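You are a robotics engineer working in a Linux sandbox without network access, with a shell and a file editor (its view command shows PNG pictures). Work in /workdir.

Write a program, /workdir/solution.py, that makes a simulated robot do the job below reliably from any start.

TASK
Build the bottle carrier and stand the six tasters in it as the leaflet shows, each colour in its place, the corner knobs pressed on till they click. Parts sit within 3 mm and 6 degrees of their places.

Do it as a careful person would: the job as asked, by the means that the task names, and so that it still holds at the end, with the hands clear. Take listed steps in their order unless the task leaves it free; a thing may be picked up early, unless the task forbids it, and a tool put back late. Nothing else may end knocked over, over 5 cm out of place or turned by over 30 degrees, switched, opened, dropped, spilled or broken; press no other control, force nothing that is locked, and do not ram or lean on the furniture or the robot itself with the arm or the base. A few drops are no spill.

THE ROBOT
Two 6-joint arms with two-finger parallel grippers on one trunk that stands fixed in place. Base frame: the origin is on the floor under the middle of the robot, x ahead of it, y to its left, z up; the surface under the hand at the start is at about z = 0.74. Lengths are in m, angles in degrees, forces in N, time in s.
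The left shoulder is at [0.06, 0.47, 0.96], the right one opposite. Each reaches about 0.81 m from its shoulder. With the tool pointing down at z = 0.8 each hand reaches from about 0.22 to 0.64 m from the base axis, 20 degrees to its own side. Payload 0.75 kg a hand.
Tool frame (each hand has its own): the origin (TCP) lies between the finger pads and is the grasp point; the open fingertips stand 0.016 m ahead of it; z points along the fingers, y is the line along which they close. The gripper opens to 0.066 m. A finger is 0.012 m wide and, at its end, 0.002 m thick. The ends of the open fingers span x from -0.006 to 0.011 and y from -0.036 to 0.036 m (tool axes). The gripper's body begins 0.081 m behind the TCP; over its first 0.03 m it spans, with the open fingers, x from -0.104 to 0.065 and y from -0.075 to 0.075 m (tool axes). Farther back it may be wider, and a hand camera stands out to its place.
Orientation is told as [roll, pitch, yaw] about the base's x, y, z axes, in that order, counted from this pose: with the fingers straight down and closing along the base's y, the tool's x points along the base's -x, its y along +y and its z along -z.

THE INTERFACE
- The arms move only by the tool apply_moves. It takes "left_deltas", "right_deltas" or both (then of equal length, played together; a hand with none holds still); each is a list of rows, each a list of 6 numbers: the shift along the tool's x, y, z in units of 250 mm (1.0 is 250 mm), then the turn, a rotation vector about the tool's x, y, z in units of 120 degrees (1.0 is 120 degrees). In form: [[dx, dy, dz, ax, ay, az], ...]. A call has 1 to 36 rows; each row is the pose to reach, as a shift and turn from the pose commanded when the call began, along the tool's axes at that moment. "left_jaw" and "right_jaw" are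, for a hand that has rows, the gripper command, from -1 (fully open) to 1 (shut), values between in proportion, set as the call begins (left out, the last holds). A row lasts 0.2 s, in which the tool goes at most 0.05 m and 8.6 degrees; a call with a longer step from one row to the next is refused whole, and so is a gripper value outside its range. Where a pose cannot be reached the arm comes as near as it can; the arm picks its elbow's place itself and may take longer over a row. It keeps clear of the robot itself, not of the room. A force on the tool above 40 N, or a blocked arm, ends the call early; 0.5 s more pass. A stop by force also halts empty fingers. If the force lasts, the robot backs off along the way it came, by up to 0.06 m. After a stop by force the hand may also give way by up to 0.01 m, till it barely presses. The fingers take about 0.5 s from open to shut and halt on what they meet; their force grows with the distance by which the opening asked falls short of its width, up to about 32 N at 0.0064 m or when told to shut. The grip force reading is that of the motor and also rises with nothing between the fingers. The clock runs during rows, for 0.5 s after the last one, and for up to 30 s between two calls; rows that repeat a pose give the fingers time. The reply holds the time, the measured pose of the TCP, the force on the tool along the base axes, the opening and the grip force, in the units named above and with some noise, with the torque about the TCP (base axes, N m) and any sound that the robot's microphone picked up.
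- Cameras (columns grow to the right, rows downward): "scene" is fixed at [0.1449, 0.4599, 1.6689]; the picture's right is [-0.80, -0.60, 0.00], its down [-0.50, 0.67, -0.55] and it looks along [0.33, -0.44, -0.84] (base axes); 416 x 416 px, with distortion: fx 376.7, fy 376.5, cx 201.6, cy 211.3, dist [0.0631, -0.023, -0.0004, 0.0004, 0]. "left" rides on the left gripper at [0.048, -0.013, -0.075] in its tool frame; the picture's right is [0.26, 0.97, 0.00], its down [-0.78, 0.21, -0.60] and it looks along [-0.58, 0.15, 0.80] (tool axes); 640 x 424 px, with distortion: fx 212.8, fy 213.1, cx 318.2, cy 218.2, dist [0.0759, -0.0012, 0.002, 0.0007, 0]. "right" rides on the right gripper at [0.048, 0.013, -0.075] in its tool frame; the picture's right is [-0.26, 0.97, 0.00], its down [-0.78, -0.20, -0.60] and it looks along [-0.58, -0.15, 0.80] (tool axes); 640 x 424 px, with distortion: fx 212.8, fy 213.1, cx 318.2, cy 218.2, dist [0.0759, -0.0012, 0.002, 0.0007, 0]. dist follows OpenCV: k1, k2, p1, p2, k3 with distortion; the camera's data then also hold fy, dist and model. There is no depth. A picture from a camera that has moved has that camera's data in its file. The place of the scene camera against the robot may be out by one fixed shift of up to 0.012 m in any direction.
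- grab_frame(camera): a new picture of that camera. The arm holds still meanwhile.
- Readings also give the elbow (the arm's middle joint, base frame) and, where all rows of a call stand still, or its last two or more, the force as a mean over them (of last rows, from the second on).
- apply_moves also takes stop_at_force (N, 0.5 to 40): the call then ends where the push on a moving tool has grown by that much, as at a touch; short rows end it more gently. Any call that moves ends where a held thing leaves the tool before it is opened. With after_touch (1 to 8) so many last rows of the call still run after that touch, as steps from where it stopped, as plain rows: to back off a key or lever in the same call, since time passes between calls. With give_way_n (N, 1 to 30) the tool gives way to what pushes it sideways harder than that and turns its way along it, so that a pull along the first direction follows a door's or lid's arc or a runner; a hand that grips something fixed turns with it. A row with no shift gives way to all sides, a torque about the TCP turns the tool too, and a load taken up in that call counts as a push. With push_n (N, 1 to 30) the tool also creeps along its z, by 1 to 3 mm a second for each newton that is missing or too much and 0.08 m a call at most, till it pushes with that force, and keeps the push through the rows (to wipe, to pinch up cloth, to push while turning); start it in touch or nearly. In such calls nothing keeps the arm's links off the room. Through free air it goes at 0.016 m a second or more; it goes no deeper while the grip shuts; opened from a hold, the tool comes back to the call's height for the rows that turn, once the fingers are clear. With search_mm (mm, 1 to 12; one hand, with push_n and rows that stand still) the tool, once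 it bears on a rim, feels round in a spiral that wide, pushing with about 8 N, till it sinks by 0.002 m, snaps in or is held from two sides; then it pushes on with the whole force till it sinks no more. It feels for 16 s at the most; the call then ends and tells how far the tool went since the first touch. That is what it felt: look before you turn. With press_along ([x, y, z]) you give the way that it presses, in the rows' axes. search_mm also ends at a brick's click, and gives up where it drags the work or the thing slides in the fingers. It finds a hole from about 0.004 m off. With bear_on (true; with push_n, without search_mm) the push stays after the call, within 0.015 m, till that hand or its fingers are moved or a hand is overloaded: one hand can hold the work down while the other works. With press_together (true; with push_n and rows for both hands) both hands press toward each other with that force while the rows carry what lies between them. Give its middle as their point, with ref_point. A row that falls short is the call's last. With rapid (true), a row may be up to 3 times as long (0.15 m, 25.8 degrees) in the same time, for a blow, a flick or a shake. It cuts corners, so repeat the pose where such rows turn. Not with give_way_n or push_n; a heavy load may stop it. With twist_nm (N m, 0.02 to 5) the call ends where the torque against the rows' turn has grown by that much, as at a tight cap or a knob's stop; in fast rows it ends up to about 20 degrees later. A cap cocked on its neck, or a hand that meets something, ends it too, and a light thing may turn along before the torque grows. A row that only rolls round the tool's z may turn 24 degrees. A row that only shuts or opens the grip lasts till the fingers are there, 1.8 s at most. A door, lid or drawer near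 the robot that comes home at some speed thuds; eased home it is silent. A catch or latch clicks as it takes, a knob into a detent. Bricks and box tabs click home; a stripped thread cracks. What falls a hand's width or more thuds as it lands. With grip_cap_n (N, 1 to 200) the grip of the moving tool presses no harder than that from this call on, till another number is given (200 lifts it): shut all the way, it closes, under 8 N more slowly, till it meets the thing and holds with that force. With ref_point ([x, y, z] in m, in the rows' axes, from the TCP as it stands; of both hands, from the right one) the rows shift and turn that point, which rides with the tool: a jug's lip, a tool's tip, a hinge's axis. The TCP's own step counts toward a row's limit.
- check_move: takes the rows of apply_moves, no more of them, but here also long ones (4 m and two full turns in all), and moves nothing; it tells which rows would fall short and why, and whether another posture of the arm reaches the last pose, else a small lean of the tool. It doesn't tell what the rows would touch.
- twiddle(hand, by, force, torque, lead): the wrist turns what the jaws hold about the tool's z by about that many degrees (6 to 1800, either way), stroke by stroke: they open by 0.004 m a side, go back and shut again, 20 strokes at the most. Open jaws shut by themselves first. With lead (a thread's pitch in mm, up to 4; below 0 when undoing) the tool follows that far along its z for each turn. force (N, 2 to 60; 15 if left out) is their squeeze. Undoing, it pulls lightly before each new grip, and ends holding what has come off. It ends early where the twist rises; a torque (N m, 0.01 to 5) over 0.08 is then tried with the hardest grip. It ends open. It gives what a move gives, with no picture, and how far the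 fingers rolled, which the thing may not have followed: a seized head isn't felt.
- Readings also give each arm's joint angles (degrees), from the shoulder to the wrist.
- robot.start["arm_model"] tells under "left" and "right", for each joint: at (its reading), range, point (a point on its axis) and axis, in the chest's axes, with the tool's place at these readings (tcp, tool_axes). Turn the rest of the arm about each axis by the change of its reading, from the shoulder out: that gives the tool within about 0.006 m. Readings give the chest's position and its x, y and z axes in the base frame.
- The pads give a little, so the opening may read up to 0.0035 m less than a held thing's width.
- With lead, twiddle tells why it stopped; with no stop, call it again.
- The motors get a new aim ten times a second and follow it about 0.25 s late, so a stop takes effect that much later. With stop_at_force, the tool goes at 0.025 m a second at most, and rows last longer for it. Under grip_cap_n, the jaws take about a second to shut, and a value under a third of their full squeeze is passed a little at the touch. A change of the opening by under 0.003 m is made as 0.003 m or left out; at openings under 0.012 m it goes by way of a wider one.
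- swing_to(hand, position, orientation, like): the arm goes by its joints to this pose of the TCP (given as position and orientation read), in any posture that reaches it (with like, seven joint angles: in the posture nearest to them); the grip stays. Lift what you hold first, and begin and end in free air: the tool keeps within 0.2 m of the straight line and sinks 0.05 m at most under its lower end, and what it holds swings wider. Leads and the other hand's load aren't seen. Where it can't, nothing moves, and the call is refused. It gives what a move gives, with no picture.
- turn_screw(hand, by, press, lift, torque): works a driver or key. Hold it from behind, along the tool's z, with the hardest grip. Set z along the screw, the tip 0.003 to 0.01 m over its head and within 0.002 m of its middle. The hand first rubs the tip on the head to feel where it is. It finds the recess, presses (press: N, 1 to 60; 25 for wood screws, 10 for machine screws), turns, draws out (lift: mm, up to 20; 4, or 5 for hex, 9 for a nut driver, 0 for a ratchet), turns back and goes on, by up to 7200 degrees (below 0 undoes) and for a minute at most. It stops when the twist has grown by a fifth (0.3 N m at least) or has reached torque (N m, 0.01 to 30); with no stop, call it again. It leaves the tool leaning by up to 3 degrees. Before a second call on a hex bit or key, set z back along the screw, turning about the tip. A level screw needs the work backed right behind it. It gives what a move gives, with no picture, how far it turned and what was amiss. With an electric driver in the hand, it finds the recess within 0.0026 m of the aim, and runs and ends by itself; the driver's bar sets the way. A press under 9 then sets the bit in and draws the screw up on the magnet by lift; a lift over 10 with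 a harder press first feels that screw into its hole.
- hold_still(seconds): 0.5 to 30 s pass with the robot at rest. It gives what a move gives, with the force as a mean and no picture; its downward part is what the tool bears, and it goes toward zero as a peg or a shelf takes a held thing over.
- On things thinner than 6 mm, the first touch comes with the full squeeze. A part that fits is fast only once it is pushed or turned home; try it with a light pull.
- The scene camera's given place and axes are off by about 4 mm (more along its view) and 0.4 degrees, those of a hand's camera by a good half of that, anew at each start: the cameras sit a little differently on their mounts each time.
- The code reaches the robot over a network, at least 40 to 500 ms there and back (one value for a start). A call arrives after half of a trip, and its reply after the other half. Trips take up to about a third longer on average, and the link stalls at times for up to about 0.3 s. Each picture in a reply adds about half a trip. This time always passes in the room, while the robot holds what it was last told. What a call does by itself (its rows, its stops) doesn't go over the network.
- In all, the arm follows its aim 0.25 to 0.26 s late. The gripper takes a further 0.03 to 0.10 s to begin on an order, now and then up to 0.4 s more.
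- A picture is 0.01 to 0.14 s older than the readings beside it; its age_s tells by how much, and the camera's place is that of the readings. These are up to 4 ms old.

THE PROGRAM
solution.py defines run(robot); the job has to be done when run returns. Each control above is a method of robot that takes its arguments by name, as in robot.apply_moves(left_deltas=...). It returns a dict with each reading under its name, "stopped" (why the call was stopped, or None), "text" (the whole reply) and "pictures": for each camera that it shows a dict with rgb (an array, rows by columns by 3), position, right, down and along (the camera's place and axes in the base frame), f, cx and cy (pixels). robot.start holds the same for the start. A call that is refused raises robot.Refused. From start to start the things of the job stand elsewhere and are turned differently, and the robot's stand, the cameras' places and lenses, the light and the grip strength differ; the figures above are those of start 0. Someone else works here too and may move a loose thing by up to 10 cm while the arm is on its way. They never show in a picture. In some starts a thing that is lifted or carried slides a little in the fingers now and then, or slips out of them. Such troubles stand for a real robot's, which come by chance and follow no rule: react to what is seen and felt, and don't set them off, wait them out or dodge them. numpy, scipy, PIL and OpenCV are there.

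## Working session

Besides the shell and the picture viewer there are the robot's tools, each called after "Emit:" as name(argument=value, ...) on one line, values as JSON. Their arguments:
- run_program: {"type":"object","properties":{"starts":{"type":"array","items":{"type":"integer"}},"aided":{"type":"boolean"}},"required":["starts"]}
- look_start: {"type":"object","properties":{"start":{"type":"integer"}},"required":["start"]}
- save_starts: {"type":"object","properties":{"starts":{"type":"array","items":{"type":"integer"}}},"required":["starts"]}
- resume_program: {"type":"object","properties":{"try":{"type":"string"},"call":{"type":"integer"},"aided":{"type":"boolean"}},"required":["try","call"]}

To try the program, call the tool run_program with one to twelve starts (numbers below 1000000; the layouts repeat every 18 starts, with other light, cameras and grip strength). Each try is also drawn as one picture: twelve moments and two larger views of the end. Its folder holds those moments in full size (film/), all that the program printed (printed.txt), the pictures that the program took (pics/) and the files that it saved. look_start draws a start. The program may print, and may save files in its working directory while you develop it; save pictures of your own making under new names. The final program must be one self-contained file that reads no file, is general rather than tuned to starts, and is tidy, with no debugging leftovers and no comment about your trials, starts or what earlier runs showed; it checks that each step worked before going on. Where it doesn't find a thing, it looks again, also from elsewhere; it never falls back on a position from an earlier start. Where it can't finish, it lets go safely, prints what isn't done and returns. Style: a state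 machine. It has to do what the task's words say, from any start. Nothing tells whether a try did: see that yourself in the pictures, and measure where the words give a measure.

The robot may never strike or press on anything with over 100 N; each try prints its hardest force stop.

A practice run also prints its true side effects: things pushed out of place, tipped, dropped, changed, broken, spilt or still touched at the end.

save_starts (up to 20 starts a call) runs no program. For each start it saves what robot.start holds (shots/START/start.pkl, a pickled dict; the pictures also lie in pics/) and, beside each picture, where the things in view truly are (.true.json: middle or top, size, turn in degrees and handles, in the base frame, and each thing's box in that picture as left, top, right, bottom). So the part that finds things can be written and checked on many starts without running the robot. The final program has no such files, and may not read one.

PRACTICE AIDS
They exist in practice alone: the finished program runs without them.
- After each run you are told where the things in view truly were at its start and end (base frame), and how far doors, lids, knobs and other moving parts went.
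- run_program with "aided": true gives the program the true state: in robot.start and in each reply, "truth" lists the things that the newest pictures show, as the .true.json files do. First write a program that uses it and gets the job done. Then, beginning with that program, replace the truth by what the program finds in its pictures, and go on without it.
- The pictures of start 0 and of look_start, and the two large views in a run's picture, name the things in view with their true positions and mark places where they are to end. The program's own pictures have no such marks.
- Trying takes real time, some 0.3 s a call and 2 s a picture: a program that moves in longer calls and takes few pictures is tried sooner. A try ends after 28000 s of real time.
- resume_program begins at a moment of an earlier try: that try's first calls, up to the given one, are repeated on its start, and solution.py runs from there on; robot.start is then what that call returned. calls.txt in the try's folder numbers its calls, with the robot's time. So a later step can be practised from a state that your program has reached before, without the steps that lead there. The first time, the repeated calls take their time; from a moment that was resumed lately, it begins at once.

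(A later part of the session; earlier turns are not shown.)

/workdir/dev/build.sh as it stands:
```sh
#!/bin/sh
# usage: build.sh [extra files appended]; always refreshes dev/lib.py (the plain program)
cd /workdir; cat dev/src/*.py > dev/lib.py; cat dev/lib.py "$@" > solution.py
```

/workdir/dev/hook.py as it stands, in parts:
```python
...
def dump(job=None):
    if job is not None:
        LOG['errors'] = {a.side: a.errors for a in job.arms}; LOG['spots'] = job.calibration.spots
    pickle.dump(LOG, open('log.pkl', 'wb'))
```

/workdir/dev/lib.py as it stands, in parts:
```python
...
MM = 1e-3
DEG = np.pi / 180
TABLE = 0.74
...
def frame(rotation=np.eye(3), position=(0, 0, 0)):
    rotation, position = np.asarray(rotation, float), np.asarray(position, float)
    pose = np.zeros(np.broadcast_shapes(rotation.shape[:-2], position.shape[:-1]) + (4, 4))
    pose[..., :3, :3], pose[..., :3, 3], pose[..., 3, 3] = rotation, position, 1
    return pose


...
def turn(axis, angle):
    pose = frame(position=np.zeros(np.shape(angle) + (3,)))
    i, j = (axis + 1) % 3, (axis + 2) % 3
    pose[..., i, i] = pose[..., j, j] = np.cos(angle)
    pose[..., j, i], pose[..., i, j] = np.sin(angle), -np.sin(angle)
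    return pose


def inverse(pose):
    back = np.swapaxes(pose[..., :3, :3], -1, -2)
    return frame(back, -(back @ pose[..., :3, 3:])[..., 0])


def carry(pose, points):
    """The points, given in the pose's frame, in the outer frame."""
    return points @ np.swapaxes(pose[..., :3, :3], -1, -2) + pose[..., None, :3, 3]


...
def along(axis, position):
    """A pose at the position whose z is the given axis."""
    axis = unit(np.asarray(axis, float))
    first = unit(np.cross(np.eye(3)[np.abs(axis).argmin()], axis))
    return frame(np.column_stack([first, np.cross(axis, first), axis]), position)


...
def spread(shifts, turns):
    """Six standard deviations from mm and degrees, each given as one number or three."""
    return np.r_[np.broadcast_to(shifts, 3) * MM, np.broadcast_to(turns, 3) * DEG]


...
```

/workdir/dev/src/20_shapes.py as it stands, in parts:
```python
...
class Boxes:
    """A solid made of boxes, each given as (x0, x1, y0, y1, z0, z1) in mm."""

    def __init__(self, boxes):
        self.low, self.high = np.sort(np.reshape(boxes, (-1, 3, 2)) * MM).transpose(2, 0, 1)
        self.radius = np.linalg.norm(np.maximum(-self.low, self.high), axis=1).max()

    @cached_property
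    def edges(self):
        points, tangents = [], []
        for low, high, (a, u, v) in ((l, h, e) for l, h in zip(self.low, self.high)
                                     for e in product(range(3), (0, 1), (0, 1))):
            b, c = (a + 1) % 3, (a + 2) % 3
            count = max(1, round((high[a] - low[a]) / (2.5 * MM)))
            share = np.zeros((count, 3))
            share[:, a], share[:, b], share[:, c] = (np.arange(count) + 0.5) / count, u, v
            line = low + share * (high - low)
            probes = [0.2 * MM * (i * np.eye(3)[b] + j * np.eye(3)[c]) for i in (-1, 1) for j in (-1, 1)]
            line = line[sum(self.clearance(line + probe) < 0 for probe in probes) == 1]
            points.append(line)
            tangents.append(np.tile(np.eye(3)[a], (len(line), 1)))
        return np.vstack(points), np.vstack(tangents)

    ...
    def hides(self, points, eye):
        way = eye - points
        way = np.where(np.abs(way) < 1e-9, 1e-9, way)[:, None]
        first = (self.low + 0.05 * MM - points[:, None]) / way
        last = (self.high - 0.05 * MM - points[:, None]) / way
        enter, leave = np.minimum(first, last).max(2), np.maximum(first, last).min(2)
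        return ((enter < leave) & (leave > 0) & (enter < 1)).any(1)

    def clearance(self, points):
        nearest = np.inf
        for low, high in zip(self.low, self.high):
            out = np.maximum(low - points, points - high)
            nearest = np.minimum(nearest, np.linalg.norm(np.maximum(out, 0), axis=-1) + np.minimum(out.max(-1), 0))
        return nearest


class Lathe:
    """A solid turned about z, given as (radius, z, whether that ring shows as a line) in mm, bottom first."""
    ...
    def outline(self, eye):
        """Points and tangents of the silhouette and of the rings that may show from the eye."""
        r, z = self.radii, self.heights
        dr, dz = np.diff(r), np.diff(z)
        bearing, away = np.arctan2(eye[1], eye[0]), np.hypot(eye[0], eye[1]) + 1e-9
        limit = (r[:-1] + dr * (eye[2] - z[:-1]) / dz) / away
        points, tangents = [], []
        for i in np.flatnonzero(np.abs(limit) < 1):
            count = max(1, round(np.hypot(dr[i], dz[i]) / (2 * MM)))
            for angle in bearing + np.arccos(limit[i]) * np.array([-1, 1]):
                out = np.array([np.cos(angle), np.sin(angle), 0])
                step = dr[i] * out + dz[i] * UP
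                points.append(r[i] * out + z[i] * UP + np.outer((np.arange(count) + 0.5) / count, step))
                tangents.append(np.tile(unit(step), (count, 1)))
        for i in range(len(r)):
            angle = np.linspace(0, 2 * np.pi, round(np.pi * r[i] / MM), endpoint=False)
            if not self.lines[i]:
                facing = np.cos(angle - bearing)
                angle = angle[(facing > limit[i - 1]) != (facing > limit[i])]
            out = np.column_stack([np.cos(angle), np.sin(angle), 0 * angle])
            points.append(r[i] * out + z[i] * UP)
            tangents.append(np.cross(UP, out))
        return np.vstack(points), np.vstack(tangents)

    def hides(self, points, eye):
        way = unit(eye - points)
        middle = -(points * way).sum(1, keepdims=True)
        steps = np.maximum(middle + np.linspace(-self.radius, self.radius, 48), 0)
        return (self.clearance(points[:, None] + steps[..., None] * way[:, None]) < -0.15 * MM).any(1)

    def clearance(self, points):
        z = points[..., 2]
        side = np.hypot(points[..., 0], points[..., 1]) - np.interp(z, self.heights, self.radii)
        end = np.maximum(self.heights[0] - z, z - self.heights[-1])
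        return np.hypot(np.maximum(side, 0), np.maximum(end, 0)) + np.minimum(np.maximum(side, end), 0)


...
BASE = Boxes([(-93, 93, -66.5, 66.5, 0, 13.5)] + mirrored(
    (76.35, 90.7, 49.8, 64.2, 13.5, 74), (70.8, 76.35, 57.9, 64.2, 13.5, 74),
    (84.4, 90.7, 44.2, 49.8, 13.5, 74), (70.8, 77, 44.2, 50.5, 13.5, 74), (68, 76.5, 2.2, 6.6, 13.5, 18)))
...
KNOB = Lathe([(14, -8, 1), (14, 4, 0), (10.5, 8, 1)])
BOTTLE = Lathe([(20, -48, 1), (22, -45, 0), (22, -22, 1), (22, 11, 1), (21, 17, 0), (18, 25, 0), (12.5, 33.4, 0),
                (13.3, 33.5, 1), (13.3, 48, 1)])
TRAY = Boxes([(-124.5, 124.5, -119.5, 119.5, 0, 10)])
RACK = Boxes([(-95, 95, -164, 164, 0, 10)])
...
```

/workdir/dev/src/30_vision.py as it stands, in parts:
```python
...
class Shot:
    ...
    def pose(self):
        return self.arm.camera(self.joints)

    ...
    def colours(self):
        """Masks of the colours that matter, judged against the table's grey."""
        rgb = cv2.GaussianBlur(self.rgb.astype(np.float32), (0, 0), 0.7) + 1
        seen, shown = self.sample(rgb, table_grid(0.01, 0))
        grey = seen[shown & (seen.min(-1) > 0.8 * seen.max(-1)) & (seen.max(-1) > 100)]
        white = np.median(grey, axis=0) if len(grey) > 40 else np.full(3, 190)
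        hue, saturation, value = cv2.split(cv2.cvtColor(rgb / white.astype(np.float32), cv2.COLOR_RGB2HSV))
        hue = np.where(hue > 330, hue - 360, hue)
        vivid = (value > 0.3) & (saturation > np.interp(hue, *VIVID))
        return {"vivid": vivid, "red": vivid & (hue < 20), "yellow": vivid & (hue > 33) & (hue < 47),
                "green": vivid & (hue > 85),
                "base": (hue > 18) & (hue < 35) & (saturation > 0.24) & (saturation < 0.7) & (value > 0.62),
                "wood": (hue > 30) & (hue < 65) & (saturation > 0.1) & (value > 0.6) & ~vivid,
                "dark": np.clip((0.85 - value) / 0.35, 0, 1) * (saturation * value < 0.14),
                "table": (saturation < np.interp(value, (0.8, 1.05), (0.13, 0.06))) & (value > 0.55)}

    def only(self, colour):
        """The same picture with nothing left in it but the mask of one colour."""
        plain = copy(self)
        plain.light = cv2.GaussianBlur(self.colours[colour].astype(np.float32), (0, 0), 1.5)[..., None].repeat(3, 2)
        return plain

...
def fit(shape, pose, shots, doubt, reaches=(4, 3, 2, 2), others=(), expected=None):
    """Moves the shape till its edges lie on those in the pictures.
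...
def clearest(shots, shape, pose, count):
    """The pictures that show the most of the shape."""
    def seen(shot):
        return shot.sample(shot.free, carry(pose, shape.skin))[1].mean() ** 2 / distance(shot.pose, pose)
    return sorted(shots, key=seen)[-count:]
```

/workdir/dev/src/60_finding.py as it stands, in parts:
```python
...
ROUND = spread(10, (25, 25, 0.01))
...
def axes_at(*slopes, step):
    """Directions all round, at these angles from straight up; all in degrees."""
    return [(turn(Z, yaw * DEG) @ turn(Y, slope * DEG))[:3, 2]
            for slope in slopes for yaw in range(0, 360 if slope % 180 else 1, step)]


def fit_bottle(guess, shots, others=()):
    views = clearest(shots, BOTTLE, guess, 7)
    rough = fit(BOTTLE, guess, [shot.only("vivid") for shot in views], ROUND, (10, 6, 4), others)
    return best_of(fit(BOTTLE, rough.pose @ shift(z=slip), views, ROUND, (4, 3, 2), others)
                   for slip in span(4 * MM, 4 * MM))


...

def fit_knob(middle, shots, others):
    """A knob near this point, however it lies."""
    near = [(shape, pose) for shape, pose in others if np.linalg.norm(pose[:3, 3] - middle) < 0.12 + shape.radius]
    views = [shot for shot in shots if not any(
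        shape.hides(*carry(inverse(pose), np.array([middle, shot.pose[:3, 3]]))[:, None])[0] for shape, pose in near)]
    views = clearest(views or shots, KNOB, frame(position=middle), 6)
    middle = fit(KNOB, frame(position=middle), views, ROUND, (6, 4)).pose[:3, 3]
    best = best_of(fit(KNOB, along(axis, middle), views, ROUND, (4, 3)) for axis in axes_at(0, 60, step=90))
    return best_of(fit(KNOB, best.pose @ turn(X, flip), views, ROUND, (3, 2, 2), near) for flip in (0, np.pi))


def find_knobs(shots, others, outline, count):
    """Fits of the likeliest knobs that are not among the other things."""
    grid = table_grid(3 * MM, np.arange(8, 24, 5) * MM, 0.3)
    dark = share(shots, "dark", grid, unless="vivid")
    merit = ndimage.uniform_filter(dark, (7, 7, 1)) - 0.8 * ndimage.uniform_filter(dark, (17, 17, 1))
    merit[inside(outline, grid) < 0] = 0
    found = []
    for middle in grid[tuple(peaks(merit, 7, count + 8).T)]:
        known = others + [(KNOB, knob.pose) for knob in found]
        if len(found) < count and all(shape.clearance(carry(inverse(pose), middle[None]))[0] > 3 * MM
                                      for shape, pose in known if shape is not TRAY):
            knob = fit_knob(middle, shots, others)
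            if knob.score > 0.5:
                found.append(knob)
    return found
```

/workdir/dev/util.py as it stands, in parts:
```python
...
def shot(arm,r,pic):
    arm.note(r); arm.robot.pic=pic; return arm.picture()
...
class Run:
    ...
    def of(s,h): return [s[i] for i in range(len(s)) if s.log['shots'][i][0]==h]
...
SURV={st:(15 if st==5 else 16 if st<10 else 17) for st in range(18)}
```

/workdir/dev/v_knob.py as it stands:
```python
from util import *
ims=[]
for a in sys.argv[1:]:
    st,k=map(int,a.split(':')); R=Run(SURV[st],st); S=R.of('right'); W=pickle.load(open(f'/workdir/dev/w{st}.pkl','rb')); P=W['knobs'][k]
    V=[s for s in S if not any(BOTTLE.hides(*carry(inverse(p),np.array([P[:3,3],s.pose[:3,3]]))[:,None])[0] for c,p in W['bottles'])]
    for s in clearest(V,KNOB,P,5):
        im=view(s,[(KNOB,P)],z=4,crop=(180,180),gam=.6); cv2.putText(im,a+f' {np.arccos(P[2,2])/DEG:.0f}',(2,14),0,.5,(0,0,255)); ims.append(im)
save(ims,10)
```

View /workdir/v/a.png

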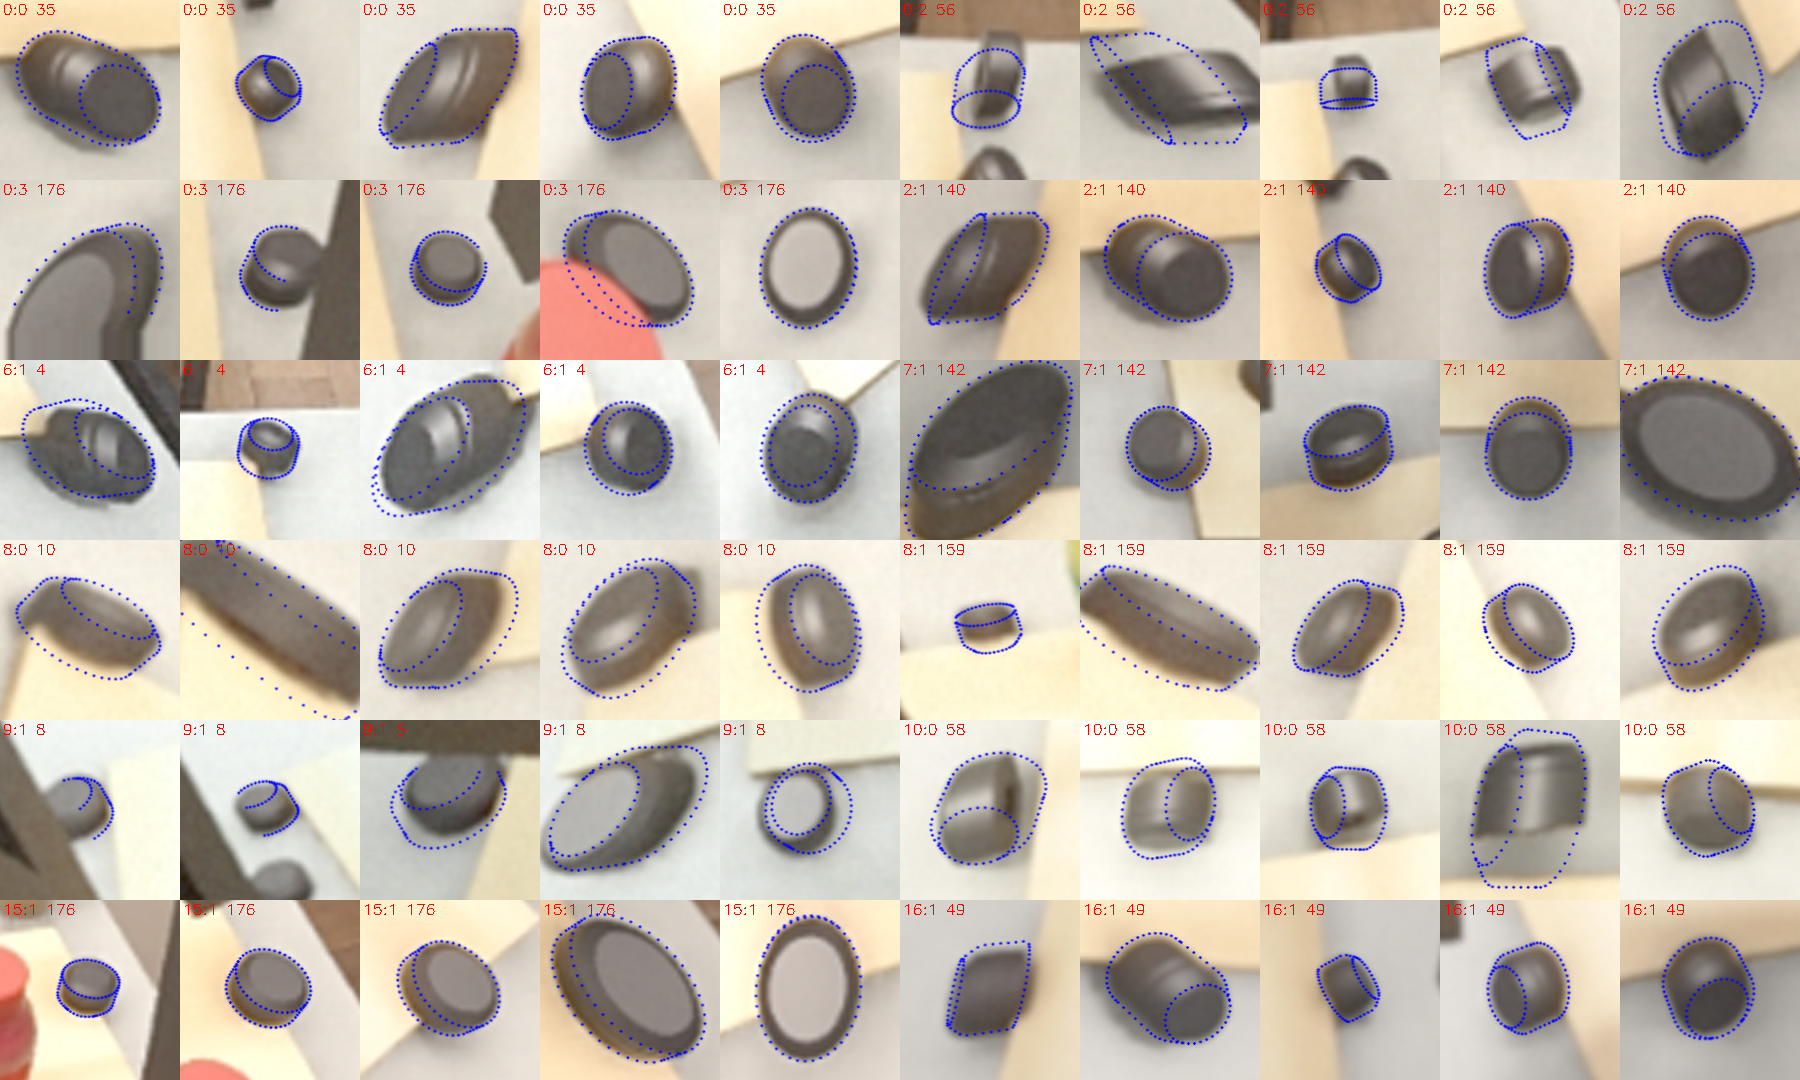

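```bash
cd /workdir && python - <<'E'
p='dev/src/20_shapes.py'; s=open(p).read()
s=s.replace('''        for i in range(len(r)):
            angle = np.linspace''','''        limit = np.r_[2 * np.sign(eye[2] - z[0]), limit, 2 * np.sign(z[-1] - eye[2])]
        for i in range(len(r)):
            angle = np.linspace''')
s=s.replace("angle = angle[(facing > limit[i - 1]) != (facing > limit[i])]","angle = angle[(facing > limit[i]) != (facing > limit[i + 1])]")
s=s.replace('''    @cached_property
    def skin(self):
        angle, z''','''    @cached_property
    def plain(self):
        """The same solid, showing its silhouette only."""
        return Lathe(np.transpose([self.radii / MM, self.heights / MM, 0 * self.radii]))

    @cached_property
    def skin(self):
        angle, z''')
open(p,'w').write(s)
p='dev/src/60_finding.py'; s=open(p).read()
a=s.index('def fit_knob'); b=s.index('def find_knobs')
s=s[:a]+'''def open_views(shots, shape, pose, others, count):
    """The clearest of the pictures in which none of the other things hides the shape's middle."""
    lines = [np.array([pose[:3, 3], shot.pose[:3, 3]]) for shot in shots]
    views = [shot for shot, line in zip(shots, lines)
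             if not any(other.hides(*carry(inverse(place), line)[:, None])[0] for other, place in others)]
    return clearest(views or shots, shape, pose, count)


def hover(shape, pose, others):
    """How far the shape is from touching the table or one of the other things."""
    points = carry(pose, shape.skin)
    return min([points[:, 2].min() - TABLE]
               + [other.clearance(carry(inverse(place), points)).min() for other, place in others])


def fit_knob(middle, shots, others):
    """A knob near this point, however it lies."""
    near = [(shape, pose) for shape, pose in others if shape.clearance(carry(inverse(pose), middle[None])) < 0.04]
    views = open_views(shots, KNOB, frame(position=middle), [other for other in others if other[0] is not TRAY], 6)
    masks = [shot.only("dark") for shot in views]
    middle = fit(KNOB.plain, frame(position=middle), masks, spread(10, 0.01), (10, 6), near).pose[:3, 3]
    rough = sorted((fit(KNOB.plain, along(axis, middle), masks, ROUND, (6, 4, 3), near)
                    for axis in axes_at(0, 40, 90, step=45)), key=lambda found: -found.score)
    fits = [fit(KNOB, found.pose @ turn(X, flip), views, ROUND, (3, 2, 2), near)
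            for found in rough[:3] for flip in (0, np.pi)]
    return max(fits, key=lambda found: found.score + 0.04 * found.pose[2, 2] - 40 * abs(hover(KNOB, found.pose, near)))


'''+s[b:]
s=s.replace('rough = fit(BOTTLE, guess, [shot','rough = fit(BOTTLE.plain, guess, [shot')
open(p,'w').write(s)
E
dev/build.sh; cat > dev/t_knob.py <<'E'
from util import *
for st in map(int,sys.argv[1:]):
    R=Run(SURV[st],st); S=R.of('right'); W=pickle.load(open(f'/workdir/dev/w{st}.pkl','rb'))
    O=[(BASE,W['base']),(TRAY,W['tray']),(RACK,W['rack'])]+[(BOTTLE,p) for c,p in W['bottles']]
    t=time.time(); K=find_knobs(S,O,W['outline'],4)
    print(st,f'{time.time()-t:.0f}s',' |'.join(f'{k.score:.2f} z{(k.pose[2,3]-TABLE)*1e3:.0f} {np.arccos(k.pose[2,2])/DEG:.0f} h{hover(KNOB,k.pose,O)*1e3:.1f}' for k in K))
    W['knobs']=[k.pose for k in K]; pickle.dump(W,open(f'/workdir/dev/w{st}.pkl','wb'))
E
export OMP_NUM_THREADS=1 OPENBLAS_NUM_THREADS=1; (python dev/t_knob.py 0 1 2 3 4 5 6 7 8 > /tmp/a.txt 2>&1 &  python dev/t_knob.py 9 10 11 13 14 15 16 17 > /tmp/b.txt 2>&1; wait); cat /tmp/a.txt /tmp/b.txt;  python dev/v_knob.py 0:2 6:1 8:0 8:1 9:1 10:0
```

```text
0 3s 0.78 z9 159 h-3.2 |0.77 z17 11 h-3.7 |0.89 z13 87 h-1.8 |0.86 z7 2 h-1.1
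1 3s 0.84 z17 4 h-0.4 |0.92 z7 3 h-1.8 |0.75 z12 36 h-2.2 |0.81 z16 6 h-2.3
2 3s 0.67 z17 55 h-4.9 |0.82 z13 36 h-1.5 |0.82 z13 32 h-1.1 |0.90 z8 2 h-0.6
3 3s 0.68 z18 48 h2.1 |0.52 z16 85 h1.0 |0.83 z9 3 h0.0 |0.92 z8 1 h-0.4
4 3s 0.66 z17 53 h-4.9 |0.81 z13 37 h-1.4 |0.76 z17 4 h-1.3 |0.85 z8 2 h-0.6
5 3s 0.67 z15 75 h-4.9 |0.85 z17 0 h0.3 |0.76 z15 84 h-4.7 |0.87 z7 1 h-1.0
6 3s 0.79 z9 7 h-0.3 |0.76 z14 32 h0.1 |0.95 z10 2 h1.2 |0.80 z8 3 h-0.4
7 3s 0.85 z17 3 h-0.7 |0.82 z13 37 h-1.6 |0.85 z17 2 h0.2 |0.90 z7 3 h-1.4
8 3s 0.63 z12 39 h-2.7 |0.68 z11 10 h-4.0 |0.80 z13 40 h-2.0 |0.87 z7 2 h-1.1
9 3s 0.92 z18 3 h0.4 |0.89 z8 2 h-0.4 |0.89 z18 3 h0.5 |0.91 z8 2 h-0.3
10 3s 0.87 z12 88 h-1.9 |0.73 z16 73 h-5.0 |0.84 z7 3 h-1.4 |0.86 z8 2 h-0.5
11 3s 0.79 z17 3 h-1.1 |0.68 z16 78 h-5.0 |0.92 z8 0 h0.3 |0.86 z8 2 h-0.5
13 4s 0.90 z18 3 h0.1 |0.53 z22 114 h-0.2 |0.91 z16 2 h-1.0 |0.94 z8 2 h-0.6
14 3s 0.69 z18 50 h-5.0 |0.80 z18 6 h-2.0 |0.86 z18 5 h-1.6 |0.78 z8 1 h-0.5
15 3s 0.90 z18 2 h0.2 |0.92 z18 3 h-0.7 |0.92 z8 2 h-0.2 |0.90 z7 2 h-1.0
16 4s 0.86 z17 3 h0.2 |0.66 z13 53 h-3.4 |0.62 z18 49 h-5.0 |0.82 z8 1 h-0.8
17 3s 0.71 z15 12 h-4.9 |0.62 z11 14 h-3.8 |0.79 z16 9 h-3.4 |0.89 z9 3 h0.4
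```

View /workdir/v/a.png

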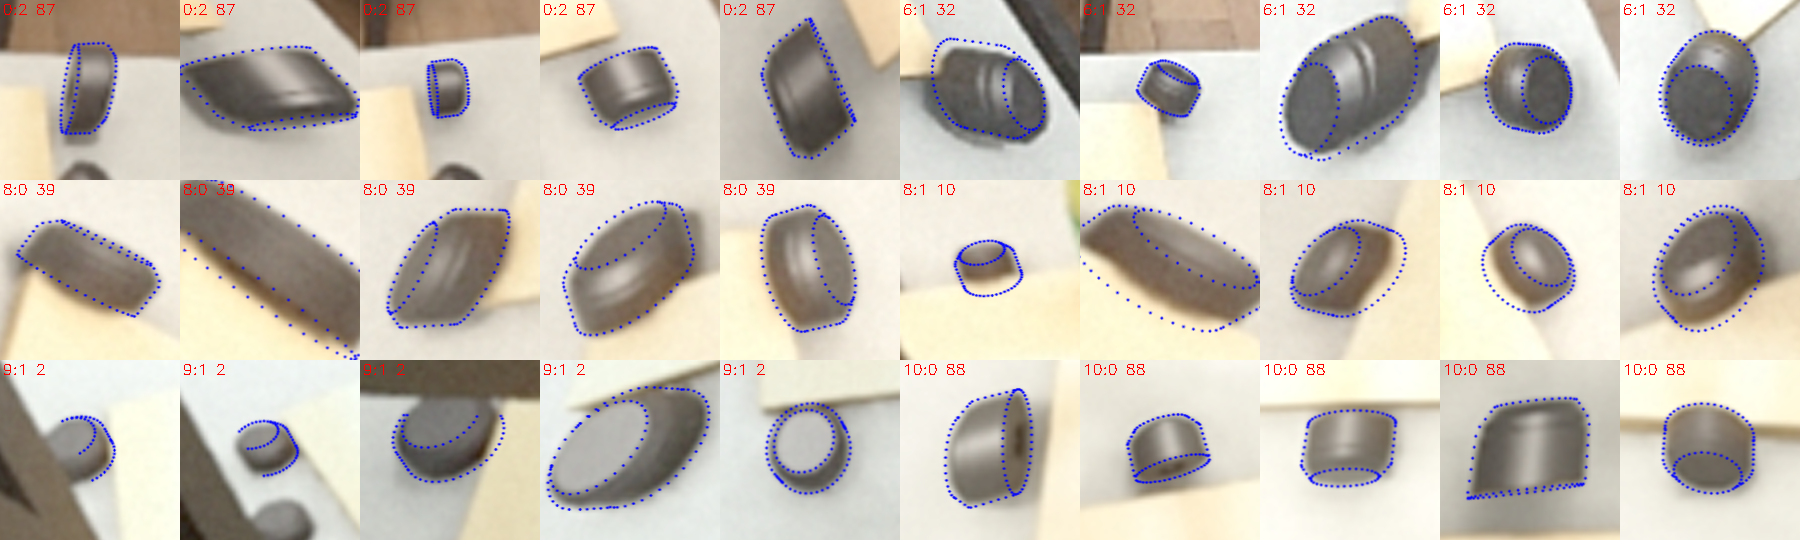

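```bash
cd /workdir && python - <<'E'
p='dev/src/30_vision.py'; s=open(p).read()
s=s.replace('(saturation * value < 0.14)','(saturation * value < 0.3) * ~vivid')
open(p,'w').write(s)
p='dev/src/60_finding.py'; s=open(p).read()
a=s.index('    middle = fit(KNOB.plain'); b=s.index('def find_knobs')
s=s[:a]+'''    middle = fit(KNOB.plain, frame(position=middle), masks, spread(10, 0.01), (10, 6)).pose[:3, 3]

    def merit(found):
        return found.score + 0.04 * found.pose[2, 2] - 40 * abs(hover(KNOB, found.pose, near))

    rough = [fit(KNOB.plain, along(axis, middle), masks, spread(10, (4, 4, 0.01)), (6, 4))
             for axis in axes_at(0, 35, 90, step=30)]
    rough = sorted((fit(KNOB, found.pose, views, ROUND, (4, 3)) for found in rough), key=merit)
    return max((fit(KNOB, found.pose @ turn(X, flip), views, ROUND, (3, 2, 2), near)
                for found in rough[-3:] for flip in (0, np.pi)), key=merit)


'''+s[b:]
open(p,'w').write(s)
E
dev/build.sh;export OMP_NUM_THREADS=1 OPENBLAS_NUM_THREADS=1; (python dev/t_knob.py 0 1 2 3 4 5 6 7 8 > /tmp/a.txt 2>&1 &  python dev/t_knob.py 9 10 11 13 14 15 16 17 > /tmp/b.txt 2>&1; wait); cat /tmp/a.txt /tmp/b.txt
```

```text
0 5s 0.83 z13 30 h-1.3 |0.88 z18 2 h-0.9 |0.88 z13 87 h-1.8 |0.85 z8 3 h-1.1
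1 5s 0.91 z17 2 h0.3 |0.92 z7 3 h-1.8 |0.79 z13 32 h-1.5 |0.94 z18 2 h0.6
2 5s 0.83 z18 2 h-0.3 |0.83 z13 36 h-1.5 |0.82 z13 32 h-1.1 |0.89 z8 2 h-0.6
3 5s 0.68 z15 84 h-0.2 |0.67 z16 78 h0.1 |0.84 z9 3 h-0.2 |0.93 z8 1 h-0.6
4 5s 0.90 z18 2 h0.3 |0.86 z17 2 h-0.3 |0.81 z13 37 h-1.4 |0.85 z8 2 h-0.6
5 5s 0.89 z17 2 h-0.9 |0.88 z18 4 h-0.6 |0.87 z17 2 h0.0 |0.87 z7 1 h-1.2
6 5s 0.80 z9 5 h0.1 |0.76 z14 32 h0.1 |0.91 z10 6 h0.2 |0.79 z8 3 h-0.3
7 6s 0.90 z18 2 h-0.1 |0.82 z13 37 h-1.6 |0.90 z7 3 h-1.4 |0.89 z18 2 h0.2
8 5s 0.79 z12 33 h-2.3 |0.62 z12 28 h-1.7 |0.80 z13 40 h-1.9 |0.86 z7 2 h-1.1
9 4s 0.91 z18 3 h0.4 |0.91 z18 2 h0.6 |0.89 z8 2 h-0.4 |0.91 z8 2 h-0.4
10 5s 0.86 z12 88 h-1.9 |0.90 z18 2 h0.0 |0.83 z7 3 h-1.4 |0.85 z8 2 h-0.5
11 5s 0.89 z18 2 h-0.2 |0.91 z18 2 h0.3 |0.93 z8 2 h0.0 |0.86 z8 2 h-0.5
13 5s 0.90 z18 2 h0.4 |0.95 z17 2 h0.4 |0.92 z17 1 h-0.0 |0.92 z8 2 h-0.6
14 5s 0.91 z18 2 h-0.2 |0.90 z19 3 h0.5 |0.88 z20 4 h0.1 |0.78 z8 1 h-0.5
15 5s 0.92 z8 2 h-0.2 |0.91 z18 2 h0.1 |0.91 z18 3 h-0.8 |0.89 z7 2 h-1.0
16 5s 0.86 z17 2 h0.2 |0.74 z13 49 h-2.7 |0.81 z18 4 h0.6 |0.83 z8 1 h-0.8
17 5s 0.91 z18 2 h-0.0 |0.86 z13 33 h-1.4 |0.89 z18 2 h-0.3 |0.91 z9 3 h0.5
```

```bash
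cd /workdir && sed -n '1,2p;56,62p' runs/018_start11/calls.txt; tail -2 runs/018_start11/calls.txt; ls runs/018_start11 runs/018_start11/pics | head -40
```

```text
1 1.9 s swing_to
2 3.8 s swing_to
56 126.7 s apply_moves
57 126.9 s grab_frame
58 134.6 s apply_moves
59 135.5 s swing_to
60 136.4 s swing_to
61 137.9 s apply_moves
62 144.3 s apply_moves
73 158.6 s apply_moves
74 163.3 s apply_moves
runs/018_start11:
calls.txt
film
film.png
log.pkl
pics
printed.txt
solution.py

runs/018_start11/pics:
083_left.json
083_left.png
085_left.json
085_left.png
087_left.json
087_left.png
090_left.json
090_left.png
093_left.json
093_left.png
```

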